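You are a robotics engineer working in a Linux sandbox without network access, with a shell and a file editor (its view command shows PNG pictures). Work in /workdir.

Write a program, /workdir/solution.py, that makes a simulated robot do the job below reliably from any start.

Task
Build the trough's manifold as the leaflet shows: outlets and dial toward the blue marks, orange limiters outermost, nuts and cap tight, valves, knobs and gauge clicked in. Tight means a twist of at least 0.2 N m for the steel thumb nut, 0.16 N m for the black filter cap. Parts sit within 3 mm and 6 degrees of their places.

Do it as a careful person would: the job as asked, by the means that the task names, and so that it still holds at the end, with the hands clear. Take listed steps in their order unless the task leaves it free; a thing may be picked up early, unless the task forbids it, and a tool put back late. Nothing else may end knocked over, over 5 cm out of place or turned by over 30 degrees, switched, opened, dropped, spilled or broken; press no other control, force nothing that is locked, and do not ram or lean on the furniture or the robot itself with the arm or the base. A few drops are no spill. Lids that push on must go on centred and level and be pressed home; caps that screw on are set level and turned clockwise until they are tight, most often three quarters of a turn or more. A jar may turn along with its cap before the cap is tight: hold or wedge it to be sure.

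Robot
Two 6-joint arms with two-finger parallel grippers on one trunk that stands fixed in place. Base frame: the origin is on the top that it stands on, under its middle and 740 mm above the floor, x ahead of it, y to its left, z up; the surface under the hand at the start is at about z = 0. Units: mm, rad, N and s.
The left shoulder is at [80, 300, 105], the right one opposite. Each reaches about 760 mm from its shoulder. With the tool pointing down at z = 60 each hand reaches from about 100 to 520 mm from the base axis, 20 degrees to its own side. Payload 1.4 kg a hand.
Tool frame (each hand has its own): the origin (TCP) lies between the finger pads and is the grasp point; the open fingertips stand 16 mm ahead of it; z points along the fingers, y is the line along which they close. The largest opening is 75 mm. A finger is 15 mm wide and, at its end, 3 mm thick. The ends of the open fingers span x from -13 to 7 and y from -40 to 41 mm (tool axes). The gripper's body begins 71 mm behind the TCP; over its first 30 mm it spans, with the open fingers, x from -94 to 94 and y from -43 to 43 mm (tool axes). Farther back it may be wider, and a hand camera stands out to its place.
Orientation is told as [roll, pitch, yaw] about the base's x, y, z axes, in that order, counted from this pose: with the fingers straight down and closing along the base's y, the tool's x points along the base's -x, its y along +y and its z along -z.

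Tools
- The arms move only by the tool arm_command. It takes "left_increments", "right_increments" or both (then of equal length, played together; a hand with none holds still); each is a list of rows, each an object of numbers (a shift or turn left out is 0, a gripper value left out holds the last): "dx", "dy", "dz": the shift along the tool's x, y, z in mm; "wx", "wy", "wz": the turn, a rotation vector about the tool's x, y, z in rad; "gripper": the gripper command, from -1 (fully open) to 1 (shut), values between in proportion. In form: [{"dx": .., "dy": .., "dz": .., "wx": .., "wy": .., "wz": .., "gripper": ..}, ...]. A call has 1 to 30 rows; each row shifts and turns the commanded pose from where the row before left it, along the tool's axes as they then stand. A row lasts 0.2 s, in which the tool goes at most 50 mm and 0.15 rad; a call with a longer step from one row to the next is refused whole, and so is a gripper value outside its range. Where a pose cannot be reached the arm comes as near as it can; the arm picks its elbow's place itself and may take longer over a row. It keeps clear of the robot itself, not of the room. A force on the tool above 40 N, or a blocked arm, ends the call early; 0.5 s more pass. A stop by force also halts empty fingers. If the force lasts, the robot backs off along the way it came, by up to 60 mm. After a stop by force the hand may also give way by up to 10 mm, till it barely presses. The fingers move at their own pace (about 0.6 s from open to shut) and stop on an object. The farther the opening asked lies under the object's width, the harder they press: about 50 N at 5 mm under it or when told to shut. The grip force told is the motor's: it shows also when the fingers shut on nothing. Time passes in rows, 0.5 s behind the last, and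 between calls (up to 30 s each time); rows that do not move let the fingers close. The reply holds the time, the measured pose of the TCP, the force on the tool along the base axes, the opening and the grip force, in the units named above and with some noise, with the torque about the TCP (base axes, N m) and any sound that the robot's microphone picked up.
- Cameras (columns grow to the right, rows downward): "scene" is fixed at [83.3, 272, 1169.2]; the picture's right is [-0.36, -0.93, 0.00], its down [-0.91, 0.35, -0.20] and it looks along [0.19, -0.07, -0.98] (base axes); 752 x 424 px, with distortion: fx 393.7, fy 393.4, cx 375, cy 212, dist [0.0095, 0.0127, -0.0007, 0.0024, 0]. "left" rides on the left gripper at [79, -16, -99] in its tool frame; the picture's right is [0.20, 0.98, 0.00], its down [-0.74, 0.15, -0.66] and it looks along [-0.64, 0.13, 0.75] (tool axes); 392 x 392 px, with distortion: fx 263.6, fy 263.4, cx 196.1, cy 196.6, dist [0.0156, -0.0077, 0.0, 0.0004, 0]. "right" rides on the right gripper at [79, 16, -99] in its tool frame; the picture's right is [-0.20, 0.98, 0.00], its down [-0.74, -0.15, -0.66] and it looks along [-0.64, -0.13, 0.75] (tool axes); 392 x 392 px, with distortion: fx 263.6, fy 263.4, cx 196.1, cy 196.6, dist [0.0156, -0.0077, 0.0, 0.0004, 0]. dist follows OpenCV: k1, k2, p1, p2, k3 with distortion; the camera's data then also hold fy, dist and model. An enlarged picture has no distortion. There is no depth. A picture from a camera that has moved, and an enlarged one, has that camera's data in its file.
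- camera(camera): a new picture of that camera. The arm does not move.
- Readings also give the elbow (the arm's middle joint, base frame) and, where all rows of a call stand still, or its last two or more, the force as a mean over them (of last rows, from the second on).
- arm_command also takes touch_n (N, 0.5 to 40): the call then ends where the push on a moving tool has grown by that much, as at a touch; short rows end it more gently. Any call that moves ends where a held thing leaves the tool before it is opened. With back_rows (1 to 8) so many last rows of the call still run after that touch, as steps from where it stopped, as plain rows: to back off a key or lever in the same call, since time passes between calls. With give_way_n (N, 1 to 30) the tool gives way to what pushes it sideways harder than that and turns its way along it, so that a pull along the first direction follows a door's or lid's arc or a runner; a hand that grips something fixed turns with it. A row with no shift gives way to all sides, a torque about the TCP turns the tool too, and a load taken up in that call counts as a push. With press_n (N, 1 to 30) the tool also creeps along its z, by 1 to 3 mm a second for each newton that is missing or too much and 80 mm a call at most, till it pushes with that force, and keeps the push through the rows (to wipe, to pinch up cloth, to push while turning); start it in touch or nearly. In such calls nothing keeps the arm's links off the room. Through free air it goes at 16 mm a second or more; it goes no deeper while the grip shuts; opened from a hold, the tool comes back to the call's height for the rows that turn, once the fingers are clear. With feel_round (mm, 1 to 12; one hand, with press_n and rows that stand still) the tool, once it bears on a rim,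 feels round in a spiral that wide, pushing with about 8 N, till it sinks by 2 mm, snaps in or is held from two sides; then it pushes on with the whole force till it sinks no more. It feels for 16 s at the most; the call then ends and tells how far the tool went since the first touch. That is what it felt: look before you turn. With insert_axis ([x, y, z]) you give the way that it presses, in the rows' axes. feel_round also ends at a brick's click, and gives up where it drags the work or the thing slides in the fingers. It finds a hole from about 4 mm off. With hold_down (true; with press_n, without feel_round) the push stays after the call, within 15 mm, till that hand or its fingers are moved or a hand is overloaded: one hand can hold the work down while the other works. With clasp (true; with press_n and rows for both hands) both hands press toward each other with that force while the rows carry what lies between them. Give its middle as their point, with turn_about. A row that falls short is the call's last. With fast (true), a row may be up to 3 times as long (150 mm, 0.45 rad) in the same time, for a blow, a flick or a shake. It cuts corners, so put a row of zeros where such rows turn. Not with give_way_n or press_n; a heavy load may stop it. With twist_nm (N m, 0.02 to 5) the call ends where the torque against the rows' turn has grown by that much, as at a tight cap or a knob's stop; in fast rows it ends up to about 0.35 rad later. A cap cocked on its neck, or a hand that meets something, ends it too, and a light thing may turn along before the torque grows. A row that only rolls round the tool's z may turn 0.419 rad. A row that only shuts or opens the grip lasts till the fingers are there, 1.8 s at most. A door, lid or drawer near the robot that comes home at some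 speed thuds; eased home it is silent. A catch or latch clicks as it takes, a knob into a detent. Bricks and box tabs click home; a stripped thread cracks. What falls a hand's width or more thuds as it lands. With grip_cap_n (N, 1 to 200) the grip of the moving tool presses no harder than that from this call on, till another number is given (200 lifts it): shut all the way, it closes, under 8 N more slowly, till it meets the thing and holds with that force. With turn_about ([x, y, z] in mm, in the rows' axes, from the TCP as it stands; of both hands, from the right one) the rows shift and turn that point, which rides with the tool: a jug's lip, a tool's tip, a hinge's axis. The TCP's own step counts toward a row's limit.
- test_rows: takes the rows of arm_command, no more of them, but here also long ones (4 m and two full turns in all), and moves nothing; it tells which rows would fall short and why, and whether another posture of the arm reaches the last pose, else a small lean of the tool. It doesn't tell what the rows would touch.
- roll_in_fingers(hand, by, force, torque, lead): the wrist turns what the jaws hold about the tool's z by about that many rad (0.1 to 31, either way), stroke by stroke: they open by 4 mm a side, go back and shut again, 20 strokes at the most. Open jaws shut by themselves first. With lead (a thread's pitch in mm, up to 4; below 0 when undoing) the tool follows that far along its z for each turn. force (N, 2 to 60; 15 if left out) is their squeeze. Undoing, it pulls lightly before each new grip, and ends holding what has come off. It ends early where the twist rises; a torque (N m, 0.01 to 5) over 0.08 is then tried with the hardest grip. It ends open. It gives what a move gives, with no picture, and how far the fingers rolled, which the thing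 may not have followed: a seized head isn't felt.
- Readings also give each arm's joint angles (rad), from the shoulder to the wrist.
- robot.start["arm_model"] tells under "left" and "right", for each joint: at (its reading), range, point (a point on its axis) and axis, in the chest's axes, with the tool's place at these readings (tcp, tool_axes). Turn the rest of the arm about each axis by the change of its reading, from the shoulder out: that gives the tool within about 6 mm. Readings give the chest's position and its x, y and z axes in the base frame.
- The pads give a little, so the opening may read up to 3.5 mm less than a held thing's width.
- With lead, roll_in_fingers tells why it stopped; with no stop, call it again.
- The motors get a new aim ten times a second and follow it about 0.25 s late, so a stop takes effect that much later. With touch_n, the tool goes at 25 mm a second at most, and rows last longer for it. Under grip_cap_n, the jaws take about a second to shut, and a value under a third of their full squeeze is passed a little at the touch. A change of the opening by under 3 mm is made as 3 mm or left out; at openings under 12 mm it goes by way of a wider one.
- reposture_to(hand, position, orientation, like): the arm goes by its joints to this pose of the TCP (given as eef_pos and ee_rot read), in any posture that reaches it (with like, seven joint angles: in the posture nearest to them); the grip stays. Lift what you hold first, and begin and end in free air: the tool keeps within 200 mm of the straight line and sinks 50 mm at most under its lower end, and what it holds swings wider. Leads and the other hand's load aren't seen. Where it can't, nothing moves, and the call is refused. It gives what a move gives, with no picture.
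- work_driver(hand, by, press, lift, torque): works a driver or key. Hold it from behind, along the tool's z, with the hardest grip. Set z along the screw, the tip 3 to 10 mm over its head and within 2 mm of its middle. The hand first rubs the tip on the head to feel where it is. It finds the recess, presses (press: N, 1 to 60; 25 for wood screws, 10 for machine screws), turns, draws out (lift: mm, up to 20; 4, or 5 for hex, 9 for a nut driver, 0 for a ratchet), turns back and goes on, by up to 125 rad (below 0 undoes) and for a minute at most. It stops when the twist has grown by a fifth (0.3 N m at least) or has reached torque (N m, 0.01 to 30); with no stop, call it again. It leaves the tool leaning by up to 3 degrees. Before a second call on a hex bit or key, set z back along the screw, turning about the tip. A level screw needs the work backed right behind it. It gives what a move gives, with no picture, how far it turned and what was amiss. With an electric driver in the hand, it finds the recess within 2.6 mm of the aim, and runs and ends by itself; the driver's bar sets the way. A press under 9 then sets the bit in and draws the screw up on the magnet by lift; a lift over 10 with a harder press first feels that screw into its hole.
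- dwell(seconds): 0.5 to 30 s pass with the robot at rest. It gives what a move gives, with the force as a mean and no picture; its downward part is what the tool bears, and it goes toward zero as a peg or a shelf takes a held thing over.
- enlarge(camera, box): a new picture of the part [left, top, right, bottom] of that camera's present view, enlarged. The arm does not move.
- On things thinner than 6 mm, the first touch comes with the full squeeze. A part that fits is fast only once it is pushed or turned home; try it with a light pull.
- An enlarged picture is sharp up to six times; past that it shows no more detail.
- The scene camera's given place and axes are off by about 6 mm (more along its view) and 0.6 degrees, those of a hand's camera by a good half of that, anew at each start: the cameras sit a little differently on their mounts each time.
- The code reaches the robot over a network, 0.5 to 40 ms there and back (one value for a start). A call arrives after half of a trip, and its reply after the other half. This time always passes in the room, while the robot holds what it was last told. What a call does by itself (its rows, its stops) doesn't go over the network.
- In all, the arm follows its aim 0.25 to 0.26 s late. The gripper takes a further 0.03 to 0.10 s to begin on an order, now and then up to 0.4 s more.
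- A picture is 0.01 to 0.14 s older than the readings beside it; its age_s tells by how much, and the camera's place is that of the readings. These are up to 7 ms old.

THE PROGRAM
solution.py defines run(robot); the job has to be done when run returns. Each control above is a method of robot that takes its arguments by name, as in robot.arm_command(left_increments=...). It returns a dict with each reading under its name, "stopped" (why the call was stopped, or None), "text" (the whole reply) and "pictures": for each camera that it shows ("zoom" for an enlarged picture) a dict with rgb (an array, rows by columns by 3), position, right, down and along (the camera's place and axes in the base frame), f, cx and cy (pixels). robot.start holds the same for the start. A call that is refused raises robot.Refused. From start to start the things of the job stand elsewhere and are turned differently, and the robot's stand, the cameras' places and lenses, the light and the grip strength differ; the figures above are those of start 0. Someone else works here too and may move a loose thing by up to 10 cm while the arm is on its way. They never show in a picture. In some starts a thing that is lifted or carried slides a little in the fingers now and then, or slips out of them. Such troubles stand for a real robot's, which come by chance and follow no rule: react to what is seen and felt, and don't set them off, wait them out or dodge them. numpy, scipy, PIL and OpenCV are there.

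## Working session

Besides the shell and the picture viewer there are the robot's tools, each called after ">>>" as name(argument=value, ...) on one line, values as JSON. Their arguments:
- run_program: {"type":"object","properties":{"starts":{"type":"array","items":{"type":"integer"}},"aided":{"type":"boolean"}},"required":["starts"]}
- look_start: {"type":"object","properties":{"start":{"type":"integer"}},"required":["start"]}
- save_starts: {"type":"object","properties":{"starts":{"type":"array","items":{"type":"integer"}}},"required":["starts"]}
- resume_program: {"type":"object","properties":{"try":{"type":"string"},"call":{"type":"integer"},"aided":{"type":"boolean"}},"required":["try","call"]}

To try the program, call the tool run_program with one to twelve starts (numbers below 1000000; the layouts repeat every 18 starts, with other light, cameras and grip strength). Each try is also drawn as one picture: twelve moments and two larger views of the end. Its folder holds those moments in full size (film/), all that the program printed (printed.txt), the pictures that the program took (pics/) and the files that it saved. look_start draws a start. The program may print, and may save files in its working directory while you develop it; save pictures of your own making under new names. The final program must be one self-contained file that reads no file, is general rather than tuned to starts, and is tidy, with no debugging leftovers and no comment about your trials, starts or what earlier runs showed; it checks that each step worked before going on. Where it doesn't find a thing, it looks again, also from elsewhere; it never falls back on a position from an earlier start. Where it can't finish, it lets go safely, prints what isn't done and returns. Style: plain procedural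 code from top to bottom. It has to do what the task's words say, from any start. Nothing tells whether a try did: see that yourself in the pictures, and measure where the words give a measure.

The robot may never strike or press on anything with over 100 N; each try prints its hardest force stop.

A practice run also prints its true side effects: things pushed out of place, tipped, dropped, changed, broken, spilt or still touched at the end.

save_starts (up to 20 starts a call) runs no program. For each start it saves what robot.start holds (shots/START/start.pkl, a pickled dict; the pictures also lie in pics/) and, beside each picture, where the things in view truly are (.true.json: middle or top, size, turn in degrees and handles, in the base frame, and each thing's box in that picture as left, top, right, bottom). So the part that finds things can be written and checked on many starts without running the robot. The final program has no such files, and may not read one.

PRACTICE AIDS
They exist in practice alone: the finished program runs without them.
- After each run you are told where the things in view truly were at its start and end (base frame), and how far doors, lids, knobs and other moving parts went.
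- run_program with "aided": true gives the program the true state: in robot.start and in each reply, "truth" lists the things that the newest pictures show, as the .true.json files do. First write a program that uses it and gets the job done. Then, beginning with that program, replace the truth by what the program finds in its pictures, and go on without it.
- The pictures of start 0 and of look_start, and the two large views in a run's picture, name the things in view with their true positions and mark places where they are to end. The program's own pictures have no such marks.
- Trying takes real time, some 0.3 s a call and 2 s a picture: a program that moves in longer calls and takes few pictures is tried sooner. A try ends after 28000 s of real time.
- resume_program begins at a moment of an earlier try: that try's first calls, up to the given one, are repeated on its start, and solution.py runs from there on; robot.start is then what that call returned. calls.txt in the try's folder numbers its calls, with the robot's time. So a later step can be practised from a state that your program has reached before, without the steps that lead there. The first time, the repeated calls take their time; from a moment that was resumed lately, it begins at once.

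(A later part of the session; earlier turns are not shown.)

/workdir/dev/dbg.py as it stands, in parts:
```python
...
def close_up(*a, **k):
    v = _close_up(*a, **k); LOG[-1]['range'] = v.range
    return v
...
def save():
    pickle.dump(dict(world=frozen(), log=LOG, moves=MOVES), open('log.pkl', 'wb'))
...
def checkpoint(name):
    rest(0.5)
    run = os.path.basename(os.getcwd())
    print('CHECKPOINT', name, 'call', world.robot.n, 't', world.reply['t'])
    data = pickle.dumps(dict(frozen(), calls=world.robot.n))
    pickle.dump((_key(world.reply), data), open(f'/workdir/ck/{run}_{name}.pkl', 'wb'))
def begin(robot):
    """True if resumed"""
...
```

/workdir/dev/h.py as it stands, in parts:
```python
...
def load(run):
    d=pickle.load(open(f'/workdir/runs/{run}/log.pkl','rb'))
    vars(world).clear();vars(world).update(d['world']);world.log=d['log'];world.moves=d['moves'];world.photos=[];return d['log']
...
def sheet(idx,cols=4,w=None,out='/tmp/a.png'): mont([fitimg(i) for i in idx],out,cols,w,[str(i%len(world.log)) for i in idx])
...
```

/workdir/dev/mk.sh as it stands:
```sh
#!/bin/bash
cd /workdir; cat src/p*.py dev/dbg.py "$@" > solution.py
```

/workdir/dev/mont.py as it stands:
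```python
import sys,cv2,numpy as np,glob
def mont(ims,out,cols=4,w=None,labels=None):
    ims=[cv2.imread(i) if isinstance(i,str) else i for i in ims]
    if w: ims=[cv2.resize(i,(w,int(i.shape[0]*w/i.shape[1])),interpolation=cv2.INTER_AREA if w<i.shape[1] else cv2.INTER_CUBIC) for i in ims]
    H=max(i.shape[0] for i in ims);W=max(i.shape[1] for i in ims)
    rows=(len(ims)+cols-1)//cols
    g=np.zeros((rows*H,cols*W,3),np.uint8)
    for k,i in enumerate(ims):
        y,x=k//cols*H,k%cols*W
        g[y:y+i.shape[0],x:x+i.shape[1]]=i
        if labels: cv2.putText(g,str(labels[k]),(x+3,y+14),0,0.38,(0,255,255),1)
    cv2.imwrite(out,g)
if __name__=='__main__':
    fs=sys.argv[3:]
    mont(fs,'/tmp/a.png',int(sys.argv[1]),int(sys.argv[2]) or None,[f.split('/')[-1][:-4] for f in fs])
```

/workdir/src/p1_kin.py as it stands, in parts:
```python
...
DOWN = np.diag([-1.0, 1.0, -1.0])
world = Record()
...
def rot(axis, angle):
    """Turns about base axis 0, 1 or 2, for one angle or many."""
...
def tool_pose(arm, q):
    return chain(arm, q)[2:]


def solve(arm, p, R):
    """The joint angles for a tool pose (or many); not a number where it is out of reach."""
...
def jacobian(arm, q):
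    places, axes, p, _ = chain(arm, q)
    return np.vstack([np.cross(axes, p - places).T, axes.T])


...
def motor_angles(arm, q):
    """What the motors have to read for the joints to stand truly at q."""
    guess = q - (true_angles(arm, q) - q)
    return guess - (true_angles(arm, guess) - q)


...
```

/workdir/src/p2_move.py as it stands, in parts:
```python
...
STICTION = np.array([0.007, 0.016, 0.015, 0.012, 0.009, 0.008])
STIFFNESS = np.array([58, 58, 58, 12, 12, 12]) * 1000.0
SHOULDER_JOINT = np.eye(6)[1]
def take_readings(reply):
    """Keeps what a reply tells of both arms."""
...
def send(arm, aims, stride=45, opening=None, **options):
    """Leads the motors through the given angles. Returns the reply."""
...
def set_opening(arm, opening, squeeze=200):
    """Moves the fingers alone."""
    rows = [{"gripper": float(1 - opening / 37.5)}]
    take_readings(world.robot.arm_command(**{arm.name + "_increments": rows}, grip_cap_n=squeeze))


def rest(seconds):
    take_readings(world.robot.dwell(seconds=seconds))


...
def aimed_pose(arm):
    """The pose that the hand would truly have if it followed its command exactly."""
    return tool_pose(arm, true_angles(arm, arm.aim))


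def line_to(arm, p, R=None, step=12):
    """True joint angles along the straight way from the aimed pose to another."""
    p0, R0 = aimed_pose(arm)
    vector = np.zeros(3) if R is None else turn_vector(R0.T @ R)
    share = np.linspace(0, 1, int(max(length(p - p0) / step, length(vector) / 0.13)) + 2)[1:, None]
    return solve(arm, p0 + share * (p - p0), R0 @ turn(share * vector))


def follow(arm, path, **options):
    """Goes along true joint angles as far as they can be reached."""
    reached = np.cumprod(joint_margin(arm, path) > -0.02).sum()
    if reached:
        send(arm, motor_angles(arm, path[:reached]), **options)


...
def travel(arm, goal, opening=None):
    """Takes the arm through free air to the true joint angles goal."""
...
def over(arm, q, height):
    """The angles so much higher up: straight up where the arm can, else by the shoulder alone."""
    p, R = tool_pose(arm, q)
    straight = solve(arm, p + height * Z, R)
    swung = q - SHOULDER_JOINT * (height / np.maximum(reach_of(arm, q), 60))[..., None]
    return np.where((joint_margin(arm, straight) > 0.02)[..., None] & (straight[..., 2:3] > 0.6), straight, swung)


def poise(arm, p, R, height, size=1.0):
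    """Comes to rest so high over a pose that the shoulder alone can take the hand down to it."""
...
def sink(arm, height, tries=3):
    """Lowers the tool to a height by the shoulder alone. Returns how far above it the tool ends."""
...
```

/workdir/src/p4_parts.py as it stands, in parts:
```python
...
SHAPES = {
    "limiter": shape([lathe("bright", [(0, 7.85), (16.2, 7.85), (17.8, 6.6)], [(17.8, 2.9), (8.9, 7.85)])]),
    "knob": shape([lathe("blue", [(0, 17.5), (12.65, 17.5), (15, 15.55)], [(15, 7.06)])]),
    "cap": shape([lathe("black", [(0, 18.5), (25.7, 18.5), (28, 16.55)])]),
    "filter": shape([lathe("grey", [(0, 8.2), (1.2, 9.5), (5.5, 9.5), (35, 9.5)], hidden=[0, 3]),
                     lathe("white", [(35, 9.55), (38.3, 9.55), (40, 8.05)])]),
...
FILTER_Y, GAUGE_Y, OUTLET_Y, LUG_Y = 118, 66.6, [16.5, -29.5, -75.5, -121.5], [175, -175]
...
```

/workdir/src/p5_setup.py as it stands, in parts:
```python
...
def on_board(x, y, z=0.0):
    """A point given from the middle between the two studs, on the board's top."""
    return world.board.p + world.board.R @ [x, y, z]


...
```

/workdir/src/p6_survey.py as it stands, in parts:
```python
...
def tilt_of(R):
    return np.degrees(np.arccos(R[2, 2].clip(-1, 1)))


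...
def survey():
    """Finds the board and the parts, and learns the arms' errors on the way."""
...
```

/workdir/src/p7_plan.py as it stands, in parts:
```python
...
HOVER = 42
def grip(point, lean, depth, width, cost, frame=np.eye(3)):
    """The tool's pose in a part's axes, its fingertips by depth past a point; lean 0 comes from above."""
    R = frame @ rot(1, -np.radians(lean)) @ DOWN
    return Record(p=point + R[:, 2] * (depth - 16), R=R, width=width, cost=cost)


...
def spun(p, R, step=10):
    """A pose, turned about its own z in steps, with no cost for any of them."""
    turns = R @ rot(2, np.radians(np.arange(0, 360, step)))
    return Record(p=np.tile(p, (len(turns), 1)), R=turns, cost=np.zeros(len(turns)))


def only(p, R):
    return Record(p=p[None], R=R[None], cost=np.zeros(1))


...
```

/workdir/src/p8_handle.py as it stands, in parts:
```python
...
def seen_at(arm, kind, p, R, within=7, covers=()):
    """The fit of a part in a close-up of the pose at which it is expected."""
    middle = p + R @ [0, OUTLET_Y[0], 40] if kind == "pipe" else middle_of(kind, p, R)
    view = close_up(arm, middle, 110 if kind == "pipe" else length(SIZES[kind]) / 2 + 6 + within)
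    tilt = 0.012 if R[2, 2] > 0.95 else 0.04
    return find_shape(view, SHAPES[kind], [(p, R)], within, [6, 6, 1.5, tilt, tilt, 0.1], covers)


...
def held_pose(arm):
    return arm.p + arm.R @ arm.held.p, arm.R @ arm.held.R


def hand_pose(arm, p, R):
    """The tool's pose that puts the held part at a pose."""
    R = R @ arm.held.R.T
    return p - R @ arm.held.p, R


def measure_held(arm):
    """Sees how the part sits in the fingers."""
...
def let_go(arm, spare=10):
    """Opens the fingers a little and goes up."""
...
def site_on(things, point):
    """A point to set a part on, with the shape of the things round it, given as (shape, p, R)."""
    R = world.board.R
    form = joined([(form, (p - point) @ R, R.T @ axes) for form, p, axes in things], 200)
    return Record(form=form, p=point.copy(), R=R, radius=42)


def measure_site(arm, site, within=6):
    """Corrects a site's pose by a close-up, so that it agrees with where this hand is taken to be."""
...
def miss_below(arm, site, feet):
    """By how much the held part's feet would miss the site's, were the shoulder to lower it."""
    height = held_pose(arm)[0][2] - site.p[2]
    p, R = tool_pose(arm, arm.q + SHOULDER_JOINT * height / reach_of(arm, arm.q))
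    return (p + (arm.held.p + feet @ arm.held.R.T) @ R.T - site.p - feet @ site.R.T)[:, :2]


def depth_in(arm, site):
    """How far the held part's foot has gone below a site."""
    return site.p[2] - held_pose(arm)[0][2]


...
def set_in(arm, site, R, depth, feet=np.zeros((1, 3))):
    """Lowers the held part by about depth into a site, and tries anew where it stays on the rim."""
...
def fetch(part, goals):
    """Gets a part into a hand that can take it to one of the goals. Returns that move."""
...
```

```bash
cd /workdir && sed -i 's/STIFFNESS = np.array(\[58, 58, 58, 12, 12, 12\])/STIFFNESS = np.array([58, 58, 58, 20, 20, 20])/' src/p2_move.py && cat > src/p9_job.py <<'E'


# ---------------------------------------------------------------- the steps of the job

def assembly():
    """The board and all that has been set on it, as (shape, p, R)."""
    built = [(SHAPES[part.kind], part.p, part.R) for part in world.parts if part.placed and part.p is not None]
    return [(SHAPES["board"], world.board.p, world.board.R)] + built


def next_part(kind, colour=None):
    return next(part for part in world.parts if part.kind == kind and not part.placed and colour in (None, part.colour))


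def mount_pipe():
    board, pipe = world.board, world.pipe
    move = fetch(pipe, only(board.p, board.R))
    site = site_on(assembly(), on_board(0, 0, 24))
    site.radius = 150
    set_in(move.arm, site, board.R, 24, feet=np.array([[0, y, 0] for y in LUG_Y]))
    let_go(move.arm)
    pipe.p, pipe.R, pipe.placed = board.p, board.R, True
E
cat > dev/e5.py <<'E'
def run(robot):
    if not begin(robot): survey(); checkpoint('survey')
    try:
        if not world.pipe.placed:
            mount_pipe()
            checkpoint('pipe')
        nut = next_part('nut')
        move = fetch(nut, spun(on_board(0, 175, 8), world.board.R))
        arm = move.arm
        print('lean', tilt_of(-move.goal[1] @ move.grip.R))
        site = site_on(assembly(), on_board(0, 175, 24))
        set_in(arm, site, move.goal[1], 5)
        for k in range(4):
            follow(arm, line_to(arm, aimed_pose(arm)[0] - 4 * Z), stride=4)
            print('down', depth_in(arm, site), aimed_pose(arm)[0] - arm.p, arm.force)
        close_up(arm, site.p, 40)
        let_go(arm)
        nut.placed = True
        rest(0.5)
        fit = seen_at(arm, 'nut', nut.p, np.eye(3), 10)
        print('nut', (fit.p - site.p), fit.R[:, 2], fit.share)
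        nut.p, nut.R = fit.p, fit.R
        checkpoint('nut1on')
    finally:
        save()
E
dev/mk.sh dev/e5.py
```

```text
(no output)
```

>>> resume_program(try="015_start0", call=224)

```text
start 0: the program ran to its end; ended at 282 s after 95 calls; force stops 0; side effects: none; picture: runs/017_start0/film.png
truly, at the start (base frame, mm): brass manifold pipe middle [487.0, 276.0, 27.0], turned -89.0 degrees; mesh filter middle [218.0, 644.0, 20.0], turned 132.0 degrees; orange flow limiter middle [511.0, 34.0, 9.0], turned 4.0 degrees; green flow limiter middle [199.0, 125.0, 9.0], turned 92.0 degrees; green flow limiter middle [152.0, -199.0, 9.0], turned -82.0 degrees; orange flow limiter middle [233.0, -52.0, 9.0], turned 38.0 degrees; steel thumb nut middle [320.0, 562.0, 11.0], turned 80.0 degrees; steel thumb nut middle [222.0, 587.0, 11.0], turned 164.0 degrees; black filter cap middle [311.0, 714.0, 14.0], turned 152.0 degrees; white valve head middle [409.0, 210.0, 12.0], turned -177.0 degrees; blue valve knob middle [250.0, -158.0, 8.0], turned -70.0 degrees; white valve head middle [162.0, -280.0, 12.0], turned -141.0 degrees; blue valve knob middle [596.0, -27.0, 8.0], turned -4.0 degrees; white valve head middle [211.0, 183.0, 12.0], turned -10.0 degrees; blue valve knob middle [563.0, -135.0, 8.0], turned -134.0 degrees; white valve head middle [285.0, -9.0, 12.0], turned 51.0 degrees
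truly, at the end (base frame, mm): brass manifold pipe middle [322.0, 259.0, 50.0], turned -89.0 degrees; mesh filter middle [218.0, 644.0, 20.0], turned 132.0 degrees; orange flow limiter middle [511.0, 34.0, 9.0], turned 4.0 degrees; green flow limiter middle [199.0, 125.0, 9.0], turned 92.0 degrees; green flow limiter middle [152.0, -199.0, 9.0], turned -82.0 degrees; orange flow limiter middle [233.0, -52.0, 9.0], turned 38.0 degrees; steel thumb nut middle [233.0, 418.0, 11.0], turned 93.0 degrees; steel thumb nut middle [222.0, 587.0, 11.0], turned 164.0 degrees; black filter cap middle [311.0, 714.0, 14.0], turned 152.0 degrees; white valve head middle [409.0, 210.0, 12.0], turned -177.0 degrees; blue valve knob middle [250.0, -158.0, 8.0], turned -70.0 degrees; white valve head middle [162.0, -280.0, 12.0], turned -141.0 degrees; blue valve knob middle [596.0, -27.0, 8.0], turned -4.0 degrees; white valve head middle [211.0, 183.0, 12.0], turned -10.0 degrees; blue valve knob middle [563.0, -135.0, 8.0], turned -134.0 degrees; white valve head middle [285.0, -9.0, 12.0], turned 51.0 degrees
resumed /workdir/ck/015_start0_survey.pkl 0.3
pipe left 2.6 final [486.5 272.3   0. ]
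  see pipe [-1.6  0.1 -4.7] 0.75 0.81 119
  at grip [ 0.4 -0.5  0.1] [ 0.6  1.1 -3. ]
  width 24.8 50.2
  held [-1.   0.6  0.4] [ 6.1 -3.4  2.5] 0.75 112 24.8
  held [-0.1  0.2  0.1] [-6.5 -1.4 -5.4] 0.79 119 24.8
  site [-0.8 -0.1  0.9] [2.  1.6 2. ] 0.92 60
  miss [0.2 1.8 0.4 1.8] -8.1
  held [0.4 0.1 0.1] [-1.8  9.8 -1.7] 0.79 118 24.8
  site [0.1 0.5 0.4] [ 4.1 -0.3  3.5] 0.88 50
  miss [3.  1.4 2.8 1.5] -5.8
  held [ 0.1 -0.   0. ] [-0.2  0.9  0.1] 0.79 119 24.8
  site [ 0.1 -0.3  0.4] [ 3.4 -0.4  0.9] 0.87 46
  miss [3.8 1.6 3.9 1.6] -5.7
  held [0.1 0.  0. ] [0.  0.2 0.1] 0.8 120 24.8
  site [-0.3  0.5  0.2] [ 2.6 -0.5  3.6] 0.79 49
  miss [0.4 1.1 1.  1.1] -6.2
  held [-0.1 -0.   0. ] [ 0.6 -1.6  0.5] 0.79 119 24.8
  site [ 0.2 -0.5 -0.2] [ 3.2 -0.6 -0.7] 0.78 50
  miss [-0.8  0.1  0.6  0.2] -6.7
  entry 7.5
  depth 15.0
CHECKPOINT pipe call 265 t 224.7
nut left 3.0 final [324.1 580.4   7.3]
  see nut [-1.3  1.3 -0.7] 0.73 0.72 114
  at grip [1.6 0.2 0.8] [-2.6  1.   0.4]
  width 24.1 49.9
  held [ 0.   0.1 -0.6] [13.6 -1.4 13.8] 0.74 90 24.1
lean 45.0
  held [ 0.2 -0.2  0.2] [4.5 8.2 4.6] 0.79 98 24.1
  site [-1.   1.7  1.2] [ 0.7 -1.9  3. ] 0.64 32
  miss [-2.9 -6.9] -18.4
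  held [-0.  0. -0.] [-1.  -1.2 -1. ] 0.73 91 23.8
  site [ 0.2 -0.6  1.2] [-0.6 -3.1 -1.8] 0.76 34
  miss [-0.6  0.8] -5.3
  held [-0.   0.1 -0. ] [-2.2 -1.2 -2.2] 0.76 93 23.8
  site [-0.9  0.1  1. ] [-2.9 -8.  -0.7] 0.7 34
  miss [-0.1 -0.1] -5.9
  entry -1.6
  wiggled -0.6
  wiggled -0.6
  held [-0.3  0.5 -0.2] [-11.7 -14.8 -12.1] 0.74 90 23.8
  site [-7.7  0.7  6.8] [7.6 4.1 2.7] 0.58 41
  miss [11.1 -9.9] -3.9
  held [-0.  -0.4 -0.1] [ 9.1 -1.9  9.4] 0.77 95 23.8
  site [ 1.8 -1.3 -1.1] [-0.7  2.6 -3.3] 0.78 31
  miss [-1.9  1.4] -8.0
  held [ 0.   0.2 -0.2] [-4.5 -3.2 -4.7] 0.74 90 23.8
  site [-0.4 -0.1 -0.6] [-1.4  2.  -1.1] 0.72 36
  miss [0.  0.6] -6.9
  entry 4.0
  depth 4.0
down 4.285121957454301 [ 0.5 -0.8 -6.3] [-1.1 -2.7  3.4]
down 4.370672769162894 [  0.6  -0.8 -10.2] [-0.8 -0.7  4.8]
down 4.571348994832363 [  0.3   0.2 -14. ] [-0.9  0.5  4.8]
down 4.844356654425887 [ -0.    1.8 -17.6] [-2.   2.2  6.8]
nut [10.8 -5.6 -4.4] [ 0. -0.  1.] 0.16234626842620603
CHECKPOINT nut1on call 319 t 281.8
```

```bash
cd /workdir && cat > /tmp/a.py <<'E'
exec(open('/workdir/dev/h.py').read())
L=load('017_start0')
print(len(L))
sheet([3,10,11,16,20,22,len(L)-2,len(L)-1],4,392)
E
OMP_NUM_THREADS=1 python /tmp/a.py
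```

```text
28
```

View /tmp/a.png

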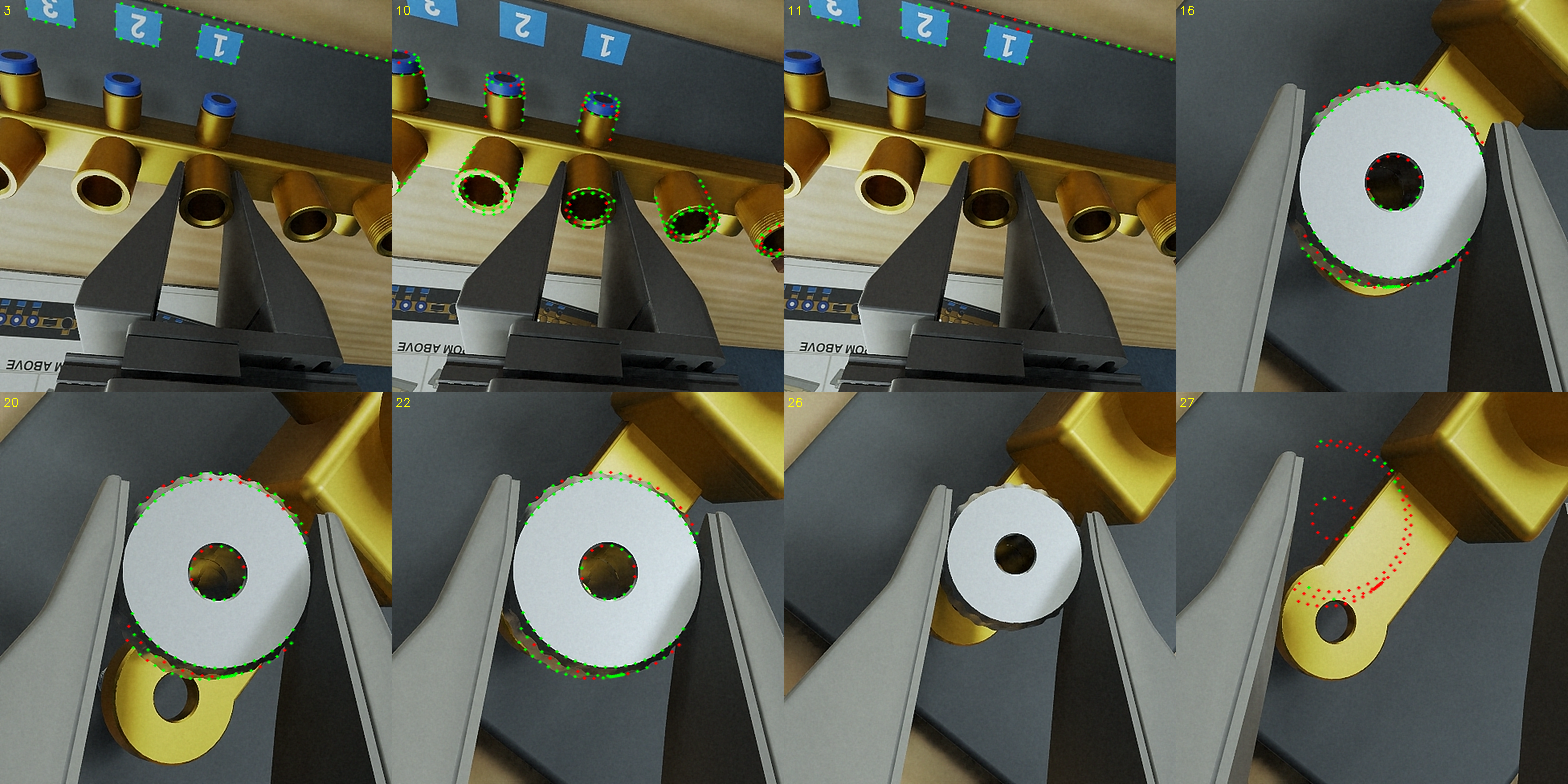

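```bash
cd /workdir && cat > /tmp/a.py <<'E'
exec(open('/workdir/dev/h.py').read())
load('017_start0')
arm=world.arms[0]
for m in world.moves:
    if 213<m['t']<226:
        a,r=m['aims'][0],m['reads'][0]
        print(m['t'],np.array(m['left_eef_pos']),m['left_ee_rot'],tool_pose(arm,a)[0]-tool_pose(arm,r)[0],((a-r)*1000).round(),m['left_contact_force'],m['left_ft_torque'],m['left_grip_width'],[l for l in m['text'].split('\n') if 'sound' in l or 'heard' in l])
print(world.board)
for i in (9,11):
    f=world.log[i]['fits'][0]; print(f['fit'].p,f['fit'].R)
print(world.log[11]['held'])
print(world.log[11]['fits'][0]['covers'][0][1:])
print(np.sqrt(np.diag(np.linalg.inv(world.log[11]['fits'][0]['fit'].certainty)))*[1,1,1,1000,1000,1000])
print(np.sqrt(np.diag(np.linalg.inv(world.log[10]['fits'][0]['fit'].certainty)))*[1,1,1,1000,1000,1000])
E
OMP_NUM_THREADS=1 python /tmp/a.py; ls runs/017_start0/film
```

```text
213.5 [331.2 275.   91.2] [0.03, -0.058, 0.101] [ 0.33 -1.96 10.59] [ -1. -22. -19.  20.  10.  -1.] [0.4, -0.6, -6.6] [0.04, 0.01, -0.03] 24.8 []
216.3 [330.4 274.2  91.4] [0.028, -0.059, 0.105] [ 1.13 -1.16 10.39] [  1. -18. -23.  21.   8.   4.] [-1.1, -0.1, -6.8] [0.08, -0.01, -0.01] 24.8 []
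217.3 [330.4 274.1  91.5] [0.028, -0.059, 0.105] [ 1.13 -1.06 10.29] [  1. -18. -23.  21.   8.   4.] [-1.0, 0.8, -6.6] [0.09, 0.04, 0.0] 24.8 []
218.9 [329.6 275.3  77.6] [0.04, -0.004, 0.108] [ 0.92 -2.17  4.55] [ -3.   2. -21.  20.  10.   4.] [-1.8, -0.4, -3.4] [0.49, 0.02, 0.1] 24.8 []
220.3 [330.6 274.5  73.6] [0.043, -0.007, 0.107] [-0.04 -1.38 -7.93] [  2.  10.  21. -28.  13.   8.] [1.3, -2.5, 3.6] [0.92, 0.1, -0.06] 24.8 []
221.4 [331.  273.8  70.4] [0.056, 0.007, 0.103] [ -2.82  -0.47 -17.79] [ 10.  43.  28. -32.  23.  12.] [-3.2, -1.8, 11.4] [0.59, -0.17, -0.09] 24.8 []
222.3 [331.1 273.5  66.7] [0.057, 0.019, 0.103] [ -2.92  -0.17 -14.09] [ 10.  28.  29. -30.  22.  12.] [0.5, 0.2, 9.7] [0.24, 0.03, 0.02] 34.9 []
223.7 [333.6 273.8 105.7] [0.059, 0.025, 0.103] [-1.98 -0.35  7.24] [ -1. -23.  -4.  12.   1.  -1.] [1.9, -0.6, -0.6] [0.0, -0.05, 0.03] 34.9 []
224.7 [333.7 273.6 105.8] [0.059, 0.025, 0.103] [-2.08 -0.15  7.14] [ -1. -24.  -3.  11.   1.  -1.] [0.3, 0.7, -0.8] [0.01, -0.05, 0.04] 34.9 []
namespace(p=array([332.92, 258.28,  12.  ]), R=array([[ 1.  ,  0.01,  0.  ],
       [-0.01,  1.  ,  0.  ],
       [ 0.  ,  0.  ,  1.  ]]))
[331.99 258.81  37.93] [[ 1.   -0.    0.  ]
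 [ 0.    1.   -0.01]
 [-0.    0.01  1.  ]]
[332.19 258.35  37.73] [[ 1.    0.   -0.  ]
 [-0.    1.   -0.02]
 [ 0.    0.02  1.  ]]
('pipe', array([ -1.42, -15.98,  46.52]), array([[-1.,  0., -0.],
       [ 0.,  1., -0.],
       [ 0., -0., -1.]]))
(array([333.76, 258.34,  44.46]), array([[ 1.  , -0.  , -0.04],
       [ 0.  ,  1.  , -0.02],
       [ 0.04,  0.02,  1.  ]]))
[ 1.54  0.44  3.05 18.   67.45  3.97]
[0.21 0.09 0.17 2.75 5.71 2.35]
00_179s.png
01_190s.png
02_202s.png
03_202s.png
04_212s.png
05_224s.png
06_236s.png
07_250s.png
08_264s.png
09_264s.png
10_279s.png
11_282s.png
```

```bash
cd /workdir && rm ck/017* && cat > dev/e5.py <<'E'
def press(arm, force, seconds=2, **options):
    rows = [{}] * int(seconds / 0.2)
    axis = (-Z @ arm.R).tolist()
    before = arm.p.copy(); t = world.reply['t']
    reply = take_readings(world.robot.arm_command(**{arm.name + "_increments": [dict(dz=0.0) for r in rows]}, press_n=force, insert_axis=axis, **options))
    arm.aim, arm.aim_known = arm.read.copy(), False
    print('press', force, options, arm.p - before, arm.force, reply['stopped'], round(reply['t'] - t, 1), extra(reply))
    return reply
def extra(reply):
    return [l for l in reply['text'].split('\n') if not l.startswith(('t:', 'left_', 'right_', 'chest', 'left joints', 'right joints'))]
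def run(robot):
    if not begin(robot): survey(); checkpoint('survey')
    try:
        nut = next_part('nut')
        move = fetch(nut, spun(on_board(0, 175, 8), world.board.R))
        arm = move.arm
        print('lean', tilt_of(-move.goal[1] @ move.grip.R))
        site = site_on(assembly(), on_board(0, 175, 24))
        p, R = hand_pose(arm, site.p, move.goal[1])
        travel(arm, solve(arm, p - 35 * R[:, 2], R))
        measure_held(arm)
        measure_site(arm, site)
        poise(arm, *hand_pose(arm, site.p, move.goal[1]), 5)
        print('miss', miss_below(arm, site, np.zeros((1, 3))), depth_in(arm, site))
        close_up(arm, site.p, 40)
        checkpoint('nutover')
        press(arm, 8, 1, feel_round=4)
        print('depth', depth_in(arm, site), held_pose(arm)[0] - site.p, held_pose(arm)[1][:, 2] * 100)
        measure_held(arm)
        close_up(arm, site.p, 40)
        let_go(arm)
        nut.placed = True
        rest(0.5)
        fit = seen_at(arm, 'nut', nut.p, np.eye(3), 10)
        print('nut', (fit.p - site.p), fit.R[:, 2], fit.share)
        nut.p, nut.R = fit.p, fit.R
        checkpoint('nut1on')
    finally:
        save()
E
dev/mk.sh dev/e5.py
```

```text
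(no output)
```

>>> resume_program(try="016_start0", call=266)

```text
start 0: the program ran to its end; ended at 273 s after 28 calls; force stops 0; side effects: none; picture: runs/018_start0/film.png
truly, at the start (base frame, mm): brass manifold pipe middle [487.0, 276.0, 27.0], turned -89.0 degrees; mesh filter middle [218.0, 644.0, 20.0], turned 132.0 degrees; orange flow limiter middle [511.0, 34.0, 9.0], turned 4.0 degrees; green flow limiter middle [199.0, 125.0, 9.0], turned 92.0 degrees; green flow limiter middle [152.0, -199.0, 9.0], turned -82.0 degrees; orange flow limiter middle [233.0, -52.0, 9.0], turned 38.0 degrees; steel thumb nut middle [320.0, 562.0, 11.0], turned 80.0 degrees; steel thumb nut middle [222.0, 587.0, 11.0], turned 164.0 degrees; black filter cap middle [311.0, 714.0, 14.0], turned 152.0 degrees; white valve head middle [409.0, 210.0, 12.0], turned -177.0 degrees; blue valve knob middle [250.0, -158.0, 8.0], turned -70.0 degrees; white valve head middle [162.0, -280.0, 12.0], turned -141.0 degrees; blue valve knob middle [596.0, -27.0, 8.0], turned -4.0 degrees; white valve head middle [211.0, 183.0, 12.0], turned -10.0 degrees; blue valve knob middle [563.0, -135.0, 8.0], turned -134.0 degrees; white valve head middle [285.0, -9.0, 12.0], turned 51.0 degrees
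truly, at the end (base frame, mm): brass manifold pipe middle [334.0, 260.0, 39.0], turned -90.0 degrees; mesh filter middle [218.0, 644.0, 20.0], turned 132.0 degrees; orange flow limiter middle [511.0, 34.0, 9.0], turned 4.0 degrees; green flow limiter middle [199.0, 125.0, 9.0], turned 92.0 degrees; green flow limiter middle [152.0, -199.0, 9.0], turned -82.0 degrees; orange flow limiter middle [233.0, -52.0, 9.0], turned 38.0 degrees; steel thumb nut middle [334.0, 435.0, 40.0], turned 122.0 degrees; steel thumb nut middle [222.0, 587.0, 11.0], turned 164.0 degrees; black filter cap middle [311.0, 714.0, 14.0], turned 152.0 degrees; white valve head middle [409.0, 210.0, 12.0], turned -177.0 degrees; blue valve knob middle [250.0, -158.0, 8.0], turned -70.0 degrees; white valve head middle [162.0, -280.0, 12.0], turned -141.0 degrees; blue valve knob middle [596.0, -27.0, 8.0], turned -4.0 degrees; white valve head middle [211.0, 183.0, 12.0], turned -10.0 degrees; blue valve knob middle [563.0, -135.0, 8.0], turned -134.0 degrees; white valve head middle [285.0, -9.0, 12.0], turned 51.0 degrees
resumed /workdir/ck/016_start0_pipe.pkl 0.3
nut left 3.0 final [324.1 580.4   7.3]
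  see nut [-1.2  1.2 -1.2] 0.74 0.55 120
  at grip [ 0.6 -1.7  0.9] [ 1.   3.5 -2.5]
  width 23.8 49.8
  held [-0.3 -0.8 -0.5] [-8.   4.  -8.1] 0.74 89 23.8
lean 45.0
  held [ 0.1 -0.   0.1] [0.3 4.5 0.3] 0.72 87 23.8
  site [-0.6  1.7 -2.8] [-4.  -0.9  7.5] 0.85 66
miss [[-1.4  1.6]] -3.0226938193474027
CHECKPOINT nutover call 284 t 248.2
press 8 {'feel_round': 4} [ -0.3   0.4 -19.2] [7.  6.2 8.5] None 18.9 ['the left tool went since the first touch: [-0.9, 0.0, -2.6]']
depth 15.15330980831223 [  3.2   0.4 -15.2] [-12.3   5.6  99.1]
  held [-0.8  2.1 -3.8] [ -51.3 -120.8  -60.5] 0.69 96 24.5
nut [ -0.7   1.3 -11.2] [0. 0. 1.] 0.7729472372393458
CHECKPOINT nut1on call 294 t 273.3
```

```bash
cd /workdir && cat > dev/x.py <<'E'
def extra(reply):
    return [l for l in reply['text'].split('\n') if not l.startswith(('t:', 'left_', 'right_', 'chest', 'left joints', 'right joints'))]
def told(arm, name, reply, before, t):
    arm.aim, arm.aim_known = arm.read.copy(), False
    print(name, arm.p - before, 'roll', round(arm.q[5], 2), 'F', arm.force, 'T', reply[arm.name + '_ft_torque'], 'w', arm.width, reply['stopped'], round(reply['t'] - t, 1), extra(reply))
    return reply
def xpress(arm, force, seconds=2, **options):
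    before = arm.p.copy(); t = world.reply['t']
    reply = take_readings(world.robot.arm_command(**{arm.name + "_increments": [dict(dz=0.0)] * int(seconds / 0.2)}, press_n=force, insert_axis=(-Z @ arm.R).tolist(), **options))
    return told(arm, f'press {force} {options}', reply, before, t)
def xroll(arm, **options):
    before = arm.p.copy(); t = world.reply['t']
    return told(arm, f'roll {options}', take_readings(world.robot.roll_in_fingers(hand=arm.name, **options)), before, t)
E
cat > dev/e5.py <<'E'
def run(robot):
    if not begin(robot): survey(); checkpoint('survey')
    try:
        nut = [p for p in world.parts if p.kind == 'nut' and p.placed][0]
        arm = world.arms[0]
        nut.R = np.eye(3)
        R = rot(2, 0.4) @ DOWN
        p = nut.p + (21 + 16) * Z
        travel(arm, over(arm, solve(arm, p, R), HOVER), opening=41)
        rest(0.5)
        fit = seen_at(arm, 'nut', nut.p, nut.R)
        print('nut', fit.p, fit.R[:, 2], fit.share)
        p = np.r_[fit.p[:2], 23.5 + 22 + 16]
        poise(arm, p, R, 8); sink(arm, p[2])
        print(arm.p - p, arm.q)
        checkpoint('nutgrip')
        for k in range(4):
            r = xroll(arm, by=12, force=20, torque=0.3, lead=1.0)
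            fit = seen_at(arm, 'nut', nut.p, nut.R)
            print('nut', fit.p, fit.R[:, 2], fit.share)
    finally:
        save()
E
dev/mk.sh dev/x.py dev/e5.py
```

```text
(no output)
```

>>> resume_program(try="018_start0", call=294)

```text
start 0: the program ran to its end; ended at 544 s after 15 calls; force stops 0; side effects: mf board is still touched; picture: runs/019_start0/film.png
truly, at the start (base frame, mm): brass manifold pipe middle [487.0, 276.0, 27.0], turned -89.0 degrees; mesh filter middle [218.0, 644.0, 20.0], turned 132.0 degrees; orange flow limiter middle [511.0, 34.0, 9.0], turned 4.0 degrees; green flow limiter middle [199.0, 125.0, 9.0], turned 92.0 degrees; green flow limiter middle [152.0, -199.0, 9.0], turned -82.0 degrees; orange flow limiter middle [233.0, -52.0, 9.0], turned 38.0 degrees; steel thumb nut middle [320.0, 562.0, 11.0], turned 80.0 degrees; steel thumb nut middle [222.0, 587.0, 11.0], turned 164.0 degrees; black filter cap middle [311.0, 714.0, 14.0], turned 152.0 degrees; white valve head middle [409.0, 210.0, 12.0], turned -177.0 degrees; blue valve knob middle [250.0, -158.0, 8.0], turned -70.0 degrees; white valve head middle [162.0, -280.0, 12.0], turned -141.0 degrees; blue valve knob middle [596.0, -27.0, 8.0], turned -4.0 degrees; white valve head middle [211.0, 183.0, 12.0], turned -10.0 degrees; blue valve knob middle [563.0, -135.0, 8.0], turned -134.0 degrees; white valve head middle [285.0, -9.0, 12.0], turned 51.0 degrees
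truly, at the end (base frame, mm): brass manifold pipe middle [334.0, 260.0, 39.0], turned -90.0 degrees; mesh filter middle [218.0, 644.0, 20.0], turned 132.0 degrees; orange flow limiter middle [511.0, 34.0, 9.0], turned 4.0 degrees; green flow limiter middle [199.0, 125.0, 9.0], turned 92.0 degrees; green flow limiter middle [152.0, -199.0, 9.0], turned -82.0 degrees; orange flow limiter middle [233.0, -52.0, 9.0], turned 38.0 degrees; steel thumb nut middle [336.0, 435.0, 39.0], turned 4.0 degrees; steel thumb nut middle [222.0, 587.0, 11.0], turned 164.0 degrees; black filter cap middle [311.0, 714.0, 14.0], turned 152.0 degrees; white valve head middle [409.0, 210.0, 12.0], turned -177.0 degrees; blue valve knob middle [250.0, -158.0, 8.0], turned -70.0 degrees; white valve head middle [162.0, -280.0, 12.0], turned -141.0 degrees; blue valve knob middle [596.0, -27.0, 8.0], turned -4.0 degrees; white valve head middle [211.0, 183.0, 12.0], turned -10.0 degrees; blue valve knob middle [563.0, -135.0, 8.0], turned -134.0 degrees; white valve head middle [285.0, -9.0, 12.0], turned 51.0 degrees
resumed /workdir/ck/018_start0_nut1on.pkl 0.4
nut [333.2 435.3  21.2] [ 0. -0.  1.] 0.7749811517717335
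[-0.9 -0.3  0.5] [0.5 0.3 1.7 1.1 0.  0.1]
CHECKPOINT nutgrip call 301 t 284.0
roll {'by': 12, 'force': 20, 'torque': 0.3, 'lead': 1.0} [  6.3   0.1 -16.9] roll 1.56 F [1.9 0.6 1. ] T [0.01, 0.09, 0.03] w 74.9 None 63.6 ['fingers rolled: 2.182', 'strokes: 4']
nut [336.3 435.7  21.5] [0. 0. 1.] 0.794250160909676
roll {'by': 12, 'force': 20, 'torque': 0.3, 'lead': 1.0} [ -1.6   1.3 -17.4] roll 2.1 F [-1.7 -1.4  1.4] T [0.0, -0.11, 0.05] w 74.9 None 67.4 ['fingers rolled: 0.052', 'strokes: 3']
nut [336.1 436.3  21.3] [0. 0. 1.] 0.7432432432432432
roll {'by': 12, 'force': 20, 'torque': 0.3, 'lead': 1.0} [0.1 0.2 0.1] roll 2.1 F [-1.2 -0.7  0.3] T [-0.03, -0.04, 0.12] w 74.9 None 63.2 ['fingers rolled: 0.052', 'strokes: 3']
nut [335.9 436.9  21.4] [0. 0. 1.] 0.7151964761794367
roll {'by': 12, 'force': 20, 'torque': 0.3, 'lead': 1.0} [0.6 0.6 0.4] roll 2.1 F [-2.1 -1.5  3.7] T [-0.02, -0.24, 0.07] w 74.9 None 65.5 ['fingers rolled: 0.052', 'strokes: 3']
nut [337.6 436.2  21.1] [0. 0. 1.] 0.7768470040721349
```

```bash
cd /workdir && cat >> dev/x.py <<'E'
def glide(arm, path, stride=45, **options):
    steps = np.diff(np.vstack([arm.q, path]), axis=0)
    return send(arm, motor_angles(arm, path) + 0.8 * STICTION * np.tanh(steps / 0.003), stride=stride, **options)
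def status(arm, name, p=None):
    print(name, 'off', arm.p - (0 if p is None else p), 'lag', ((arm.aim - arm.read) * 1000).round(), 'roll', round(arm.q[5], 2), 'F', arm.force, 'Tz', world.reply[arm.name + '_ft_torque'][2], 'w', arm.width, world.reply['stopped'], extra(world.reply))
E
cat > dev/e5.py <<'E'
def run(robot):
    if not begin(robot): survey(); checkpoint('survey')
    try:
        nut = [p for p in world.parts if p.kind == 'nut' and p.placed][0]
        arm = world.arms[0]
        p = np.array([333.2, 435.3, 23.5 + 22 + 16])
        R0 = rot(2, 0.4) @ DOWN
        def path(a, b, p):
            n = int(abs(b - a) / 0.125) + 1
            return solve(arm, p, R0 @ rot(2, np.linspace(a, b, n + 1)[1:]))
        set_opening(arm, 36)
        glide(arm, path(0, -1.8, p)); status(arm, 'back', p)
        for k in range(4):
            set_opening(arm, 0, 12); status(arm, 'shut', p)
            for a in (-1.8, -0.6, 0.6):
                glide(arm, path(a, a + 1.2, p - Z)); status(arm, 'turn', p)
            set_opening(arm, 36); status(arm, 'open', p)
            glide(arm, path(1.8, -1.8, p)); status(arm, 'back', p)
            fit = seen_at(arm, 'nut', nut.p, nut.R)
            print('nut', fit.p, fit.R[:, 2], fit.share)
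            nut.p = fit.p
        checkpoint('nut4')
    finally:
        save()
E
dev/mk.sh dev/x.py dev/e5.py
```

```text
(no output)
```

>>> resume_program(try="019_start0", call=301)

```text
start 0: the program ran to its end; ended at 356 s after 31 calls; force stops 0; side effects: none; picture: runs/020_start0/film.png
truly, at the start (base frame, mm): brass manifold pipe middle [487.0, 276.0, 27.0], turned -89.0 degrees; mesh filter middle [218.0, 644.0, 20.0], turned 132.0 degrees; orange flow limiter middle [511.0, 34.0, 9.0], turned 4.0 degrees; green flow limiter middle [199.0, 125.0, 9.0], turned 92.0 degrees; green flow limiter middle [152.0, -199.0, 9.0], turned -82.0 degrees; orange flow limiter middle [233.0, -52.0, 9.0], turned 38.0 degrees; steel thumb nut middle [320.0, 562.0, 11.0], turned 80.0 degrees; steel thumb nut middle [222.0, 587.0, 11.0], turned 164.0 degrees; black filter cap middle [311.0, 714.0, 14.0], turned 152.0 degrees; white valve head middle [409.0, 210.0, 12.0], turned -177.0 degrees; blue valve knob middle [250.0, -158.0, 8.0], turned -70.0 degrees; white valve head middle [162.0, -280.0, 12.0], turned -141.0 degrees; blue valve knob middle [596.0, -27.0, 8.0], turned -4.0 degrees; white valve head middle [211.0, 183.0, 12.0], turned -10.0 degrees; blue valve knob middle [563.0, -135.0, 8.0], turned -134.0 degrees; white valve head middle [285.0, -9.0, 12.0], turned 51.0 degrees
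truly, at the end (base frame, mm): brass manifold pipe middle [334.0, 260.0, 39.0], turned -90.0 degrees; mesh filter middle [218.0, 644.0, 20.0], turned 132.0 degrees; orange flow limiter middle [511.0, 34.0, 9.0], turned 4.0 degrees; green flow limiter middle [199.0, 125.0, 9.0], turned 92.0 degrees; green flow limiter middle [152.0, -199.0, 9.0], turned -82.0 degrees; orange flow limiter middle [233.0, -52.0, 9.0], turned 38.0 degrees; steel thumb nut middle [333.0, 435.0, 37.0], turned 27.0 degrees; steel thumb nut middle [222.0, 587.0, 11.0], turned 164.0 degrees; black filter cap middle [311.0, 714.0, 14.0], turned 152.0 degrees; white valve head middle [409.0, 210.0, 12.0], turned -177.0 degrees; blue valve knob middle [250.0, -158.0, 8.0], turned -70.0 degrees; white valve head middle [162.0, -280.0, 12.0], turned -141.0 degrees; blue valve knob middle [596.0, -27.0, 8.0], turned -4.0 degrees; white valve head middle [211.0, 183.0, 12.0], turned -10.0 degrees; blue valve knob middle [563.0, -135.0, 8.0], turned -134.0 degrees; white valve head middle [285.0, -9.0, 12.0], turned 51.0 degrees
.8] Tz 0.03 w 24.5 None []
open off [ 2.4  0.8 -1.2] lag [ -2. -10.   9.   7.  -9.   3.] roll 1.72 F [ 2.4 -0.3  0.1] Tz 0.03 w 36.4 None []
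back off [-0.7 -1.3 -0.6] lag [  3. -13.  10. -11.   0.  -4.] roll -1.6 F [3.6 3.  0.8] Tz -0.05 w 36.4 None []
nut [334.2 436.   21.5] [ 0. -0.  1.] 0.7863913655560768
shut off [ 2.2  1.  -0.2] lag [ 3. -9.  7.  7.  2.  0.] roll -1.6 F [ 3.   0.8 -0.8] Tz -0.01 w 24.5 None []
turn off [ 1.9 -0.4 -1.1] lag [ -4.  12. -11.  12.  -2.  17.] roll -0.48 F [-1.5  0.4  1.7] Tz 0.1 w 24.5 None []
turn off [ 1.7 -0.1 -1.1] lag [ -5. -16.  16.  -4.  -1.  16.] roll 0.57 F [0.2 2.  0.6] Tz 0.09 w 24.5 None []
turn off [ 2.   1.9 -0.7] lag [ -3. -13.  14.   3.  -3.  13.] roll 1.71 F [4.9 1.5 0.3] Tz 0.07 w 24.5 None []
open off [ 2.3  1.3 -0.9] lag [ -1. -14.  14.   2.  -3.   6.] roll 1.72 F [ 2.4 -0.3  0.4] Tz 0.01 w 36.4 None []
back off [-2.4 -1.4 -1.1] lag [  0. -10.   4.  -8.   0. -15.] roll -1.59 F [2.3 1.7 0.7] Tz -0.06 w 36.4 None []
nut [334.2 436.1  20.6] [ 0. -0.  1.] 0.7789728988716651
shut off [ 1.3  1.3 -0.2] lag [-1. -5.  2. 10. -1. -3.] roll -1.6 F [1.  1.  0.3] Tz 0.01 w 24.5 None []
turn off [ 1.3  0.1 -1. ] lag [-7. 10. -9.  8. -4. 16.] roll -0.48 F [-3.7 -3.2  0.4] Tz 0.08 w 24.5 None []
turn off [ 2.4 -0.2 -1.4] lag [ -6. -14.  14.  -0.  -5.  12.] roll 0.57 F [3.1 1.3 0.5] Tz 0.07 w 24.1 None []
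turn off [ 1.9  0.9 -0.7] lag [ -1. -14.  16.  -1.  -5.  10.] roll 1.71 F [ 3.2  1.4 -0.3] Tz 0.07 w 23.8 None []
open off [ 0.4  0.  -0.6] lag [ 1. -6.  6.  1. -4. 10.] roll 1.71 F [2.1 0.4 0.2] Tz 0.02 w 36.0 None []
back off [-0.4 -1.1 -0.1] lag [  3. -14.  13. -12.   0.  -9.] roll -1.59 F [2.2 1.2 0.7] Tz -0.03 w 36.0 None []
nut [333.8 435.4  20.1] [ 0. -0.  1.] 0.8091848673946958
shut off [2.1 0.7 0.4] lag [  3. -11.  11.   3.   0.  -6.] roll -1.6 F [ 2.2  1.3 -0.1] Tz -0.01 w 23.8 None []
turn off [ 1.2 -0.5 -0.5] lag [-6. 12. -9.  7. -5. 13.] roll -0.48 F [-3.8 -3.8  0.1] Tz 0.13 w 23.8 None []
turn off [ 1.9 -0.2 -0.3] lag [-6. -7.  9.  2. -5. 11.] roll 0.58 F [4.8 2.5 0.4] Tz 0.11 w 23.8 None []
turn off [ 2.   0.9 -0.1] lag [ -1. -12.  16.  -2.  -5.  10.] roll 1.71 F [2.8 0.4 0.5] Tz 0.09 w 23.8 None []
open off [ 0.1 -0.5 -1.1] lag [ 1. -7.  6. -0. -6. 10.] roll 1.71 F [ 1.2  1.  -0.1] Tz 0.04 w 35.6 None []
back off [-0.2 -1.3  0.5] lag [  4. -12.  14. -13.   0.  -6.] roll -1.6 F [2.1 1.4 0.5] Tz -0.05 w 35.6 None []
nut [333.4 436.   19.5] [ 0. -0.  1.] 0.7686039662281562
CHECKPOINT nut4 call 332 t 356.4
```

```bash
cd /workdir && cat > dev/e5.py <<'E'
def run(robot):
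    if not begin(robot): survey(); checkpoint('survey')
    try:
        nut = [p for p in world.parts if p.kind == 'nut' and p.placed][0]
        arm = world.arms[0]
        p = np.array([333.8, 435.8, 20 + 22 + 16])
        R0 = rot(2, 0.4) @ DOWN
        def path(a, b, p):
            n = int(abs(b - a) / 0.125) + 1
            return solve(arm, p, R0 @ rot(2, np.linspace(a, b, n + 1)[1:]))
        for k, force in enumerate([12] * 9 + [20, 30, 45]):
            set_opening(arm, 0, force)
            out = []
            for a in (-1.8, -0.6, 0.6):
                glide(arm, path(a, a + 1.2, p - Z)); out += [round((arm.aim - arm.read)[5] * 1000), world.reply['left_ft_torque'][2], *extra(world.reply)]
            set_opening(arm, 36)
            glide(arm, path(1.8, -1.8, p))
            fit = seen_at(arm, 'nut', nut.p, nut.R)
            print(force, out, 'nut', fit.p)
            nut.p = fit.p
            p[2] = max(fit.p[2], 15.5) + 38.5
            if k == 5: checkpoint('nut10')
    finally:
        save()
E
dev/mk.sh dev/x.py dev/e5.py
```

```text
(no output)
```

>>> resume_program(try="020_start0", call=332)

```text
start 0: the program ran to its end; ended at 556 s after 85 calls; force stops 0; side effects: none; picture: runs/021_start0/film.png
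truly, at the start (base frame, mm): brass manifold pipe middle [487.0, 276.0, 27.0], turned -89.0 degrees; mesh filter middle [218.0, 644.0, 20.0], turned 132.0 degrees; orange flow limiter middle [511.0, 34.0, 9.0], turned 4.0 degrees; green flow limiter middle [199.0, 125.0, 9.0], turned 92.0 degrees; green flow limiter middle [152.0, -199.0, 9.0], turned -82.0 degrees; orange flow limiter middle [233.0, -52.0, 9.0], turned 38.0 degrees; steel thumb nut middle [320.0, 562.0, 11.0], turned 80.0 degrees; steel thumb nut middle [222.0, 587.0, 11.0], turned 164.0 degrees; black filter cap middle [311.0, 714.0, 14.0], turned 152.0 degrees; white valve head middle [409.0, 210.0, 12.0], turned -177.0 degrees; blue valve knob middle [250.0, -158.0, 8.0], turned -70.0 degrees; white valve head middle [162.0, -280.0, 12.0], turned -141.0 degrees; blue valve knob middle [596.0, -27.0, 8.0], turned -4.0 degrees; white valve head middle [211.0, 183.0, 12.0], turned -10.0 degrees; blue valve knob middle [563.0, -135.0, 8.0], turned -134.0 degrees; white valve head middle [285.0, -9.0, 12.0], turned 51.0 degrees
truly, at the end (base frame, mm): brass manifold pipe middle [334.0, 260.0, 39.0], turned -90.0 degrees; mesh filter middle [218.0, 644.0, 20.0], turned 132.0 degrees; orange flow limiter middle [511.0, 34.0, 9.0], turned 4.0 degrees; green flow limiter middle [199.0, 125.0, 9.0], turned 92.0 degrees; green flow limiter middle [152.0, -199.0, 9.0], turned -82.0 degrees; orange flow limiter middle [233.0, -52.0, 9.0], turned 38.0 degrees; steel thumb nut middle [333.0, 435.0, 33.0], turned 82.0 degrees; steel thumb nut middle [222.0, 587.0, 11.0], turned 164.0 degrees; black filter cap middle [311.0, 714.0, 14.0], turned 152.0 degrees; white valve head middle [409.0, 210.0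, 12.0], turned -177.0 degrees; blue valve knob middle [250.0, -158.0, 8.0], turned -70.0 degrees; white valve head middle [162.0, -280.0, 12.0], turned -141.0 degrees; blue valve knob middle [596.0, -27.0, 8.0], turned -4.0 degrees; white valve head middle [211.0, 183.0, 12.0], turned -10.0 degrees; blue valve knob middle [563.0, -135.0, 8.0], turned -134.0 degrees; white valve head middle [285.0, -9.0, 12.0], turned 51.0 degrees
resumed /workdir/ck/020_start0_nut4.pkl 0.2
12 [15, 0.1, 15, 0.06, 18, 0.06] nut [333.7 435.9  19.3]
12 [16, 0.05, 16, 0.1, 11, 0.11] nut [333.2 435.4  18.7]
12 [16, 0.07, 15, 0.1, 20, 0.05] nut [333.  435.9  17.9]
12 [15, 0.08, 16, 0.07, 16, 0.07] nut [333.3 435.7  17.3]
12 [16, 0.11, 18, 0.07, 11, 0.08] nut [333.3 435.8  17.1]
12 [15, 0.06, 15, 0.06, 25, 0.06] nut [333.3 435.8  16.4]
CHECKPOINT nut10 call 375 t 457.5
12 [14, 0.08, 23, 0.17, 32, 0.08] nut [333.4 435.5  16.1]
12 [20, 0.07, 31, 0.15, 29, 0.17] nut [333.1 435.6  15.8]
12 [20, 0.05, 28, 0.19, 28, 0.15] nut [333.  435.8  15.6]
20 [17, 0.08, 37, 0.11, 31, 0.19] nut [333.4 435.3  15.8]
30 [29, 0.13, 37, 0.15, 49, 0.21] nut [333.4 435.3  15.9]
45 [67, 0.54, 52, 0.38, 35, 0.19] nut [333.5 435.1  15.6]
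```

```bash
cd /workdir && cat > /tmp/a.py <<'E'
exec(open('/workdir/dev/h.py').read())
A=[];T=[]
for r in ('016_start0','017_start0','018_start0','020_start0','021_start0'):
    load(r);arm=world.arms[0]
    for m in world.moves:
        if m['known'][0]:
            q=m['reads'][0];A.append(m['aims'][0]-q)
            T.append(-jacobian(arm,q).T@np.r_[m['left_contact_force'],np.array(m['left_ft_torque'])*1000]/1000)
A=np.array(A);T=np.array(T);print(A.shape)
import matplotlib;matplotlib.use('Agg');import matplotlib.pyplot as plt
f,ax=plt.subplots(1,6,figsize=(16,3))
for j in range(6):
    k=np.linalg.lstsq(np.c_[A[:,j],np.ones(len(A))],T[:,j],rcond=None)[0];print(j,k,np.std(T[:,j]-k[0]*A[:,j]-k[1]))
    ax[j].plot(A[:,j]*1000,T[:,j],'.',ms=3)
plt.tight_layout();plt.savefig('/tmp/a.png',dpi=80)
E
OMP_NUM_THREADS=1 python /tmp/a.py
```

```text
(219, 6)Traceback (most recent call last):
  File "/tmp/a.py", line 10, in <module>
    import matplotlib;matplotlib.use('Agg');import matplotlib.pyplot as plt
    ^^^^^^^^^^^^^^^^^
ModuleNotFoundError: No module named 'matplotlib'
```

```bash
cd /workdir && sed -i '/matplotlib/d;/plt\./d;/ax\[j\]/d' /tmp/a.py && OMP_NUM_THREADS=1 python /tmp/a.py
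```

```text
(219, 6)
0 [15.61  0.01] 0.273762624382977
1 [32.37  0.12] 0.6635165343138826
2 [30.56  0.04] 0.8225852801900378
3 [-1.24  0.17] 0.5747156279401426
4 [10.62  0.01] 0.13908038524680555
5 [1.04 0.01] 0.10350523007024974
```

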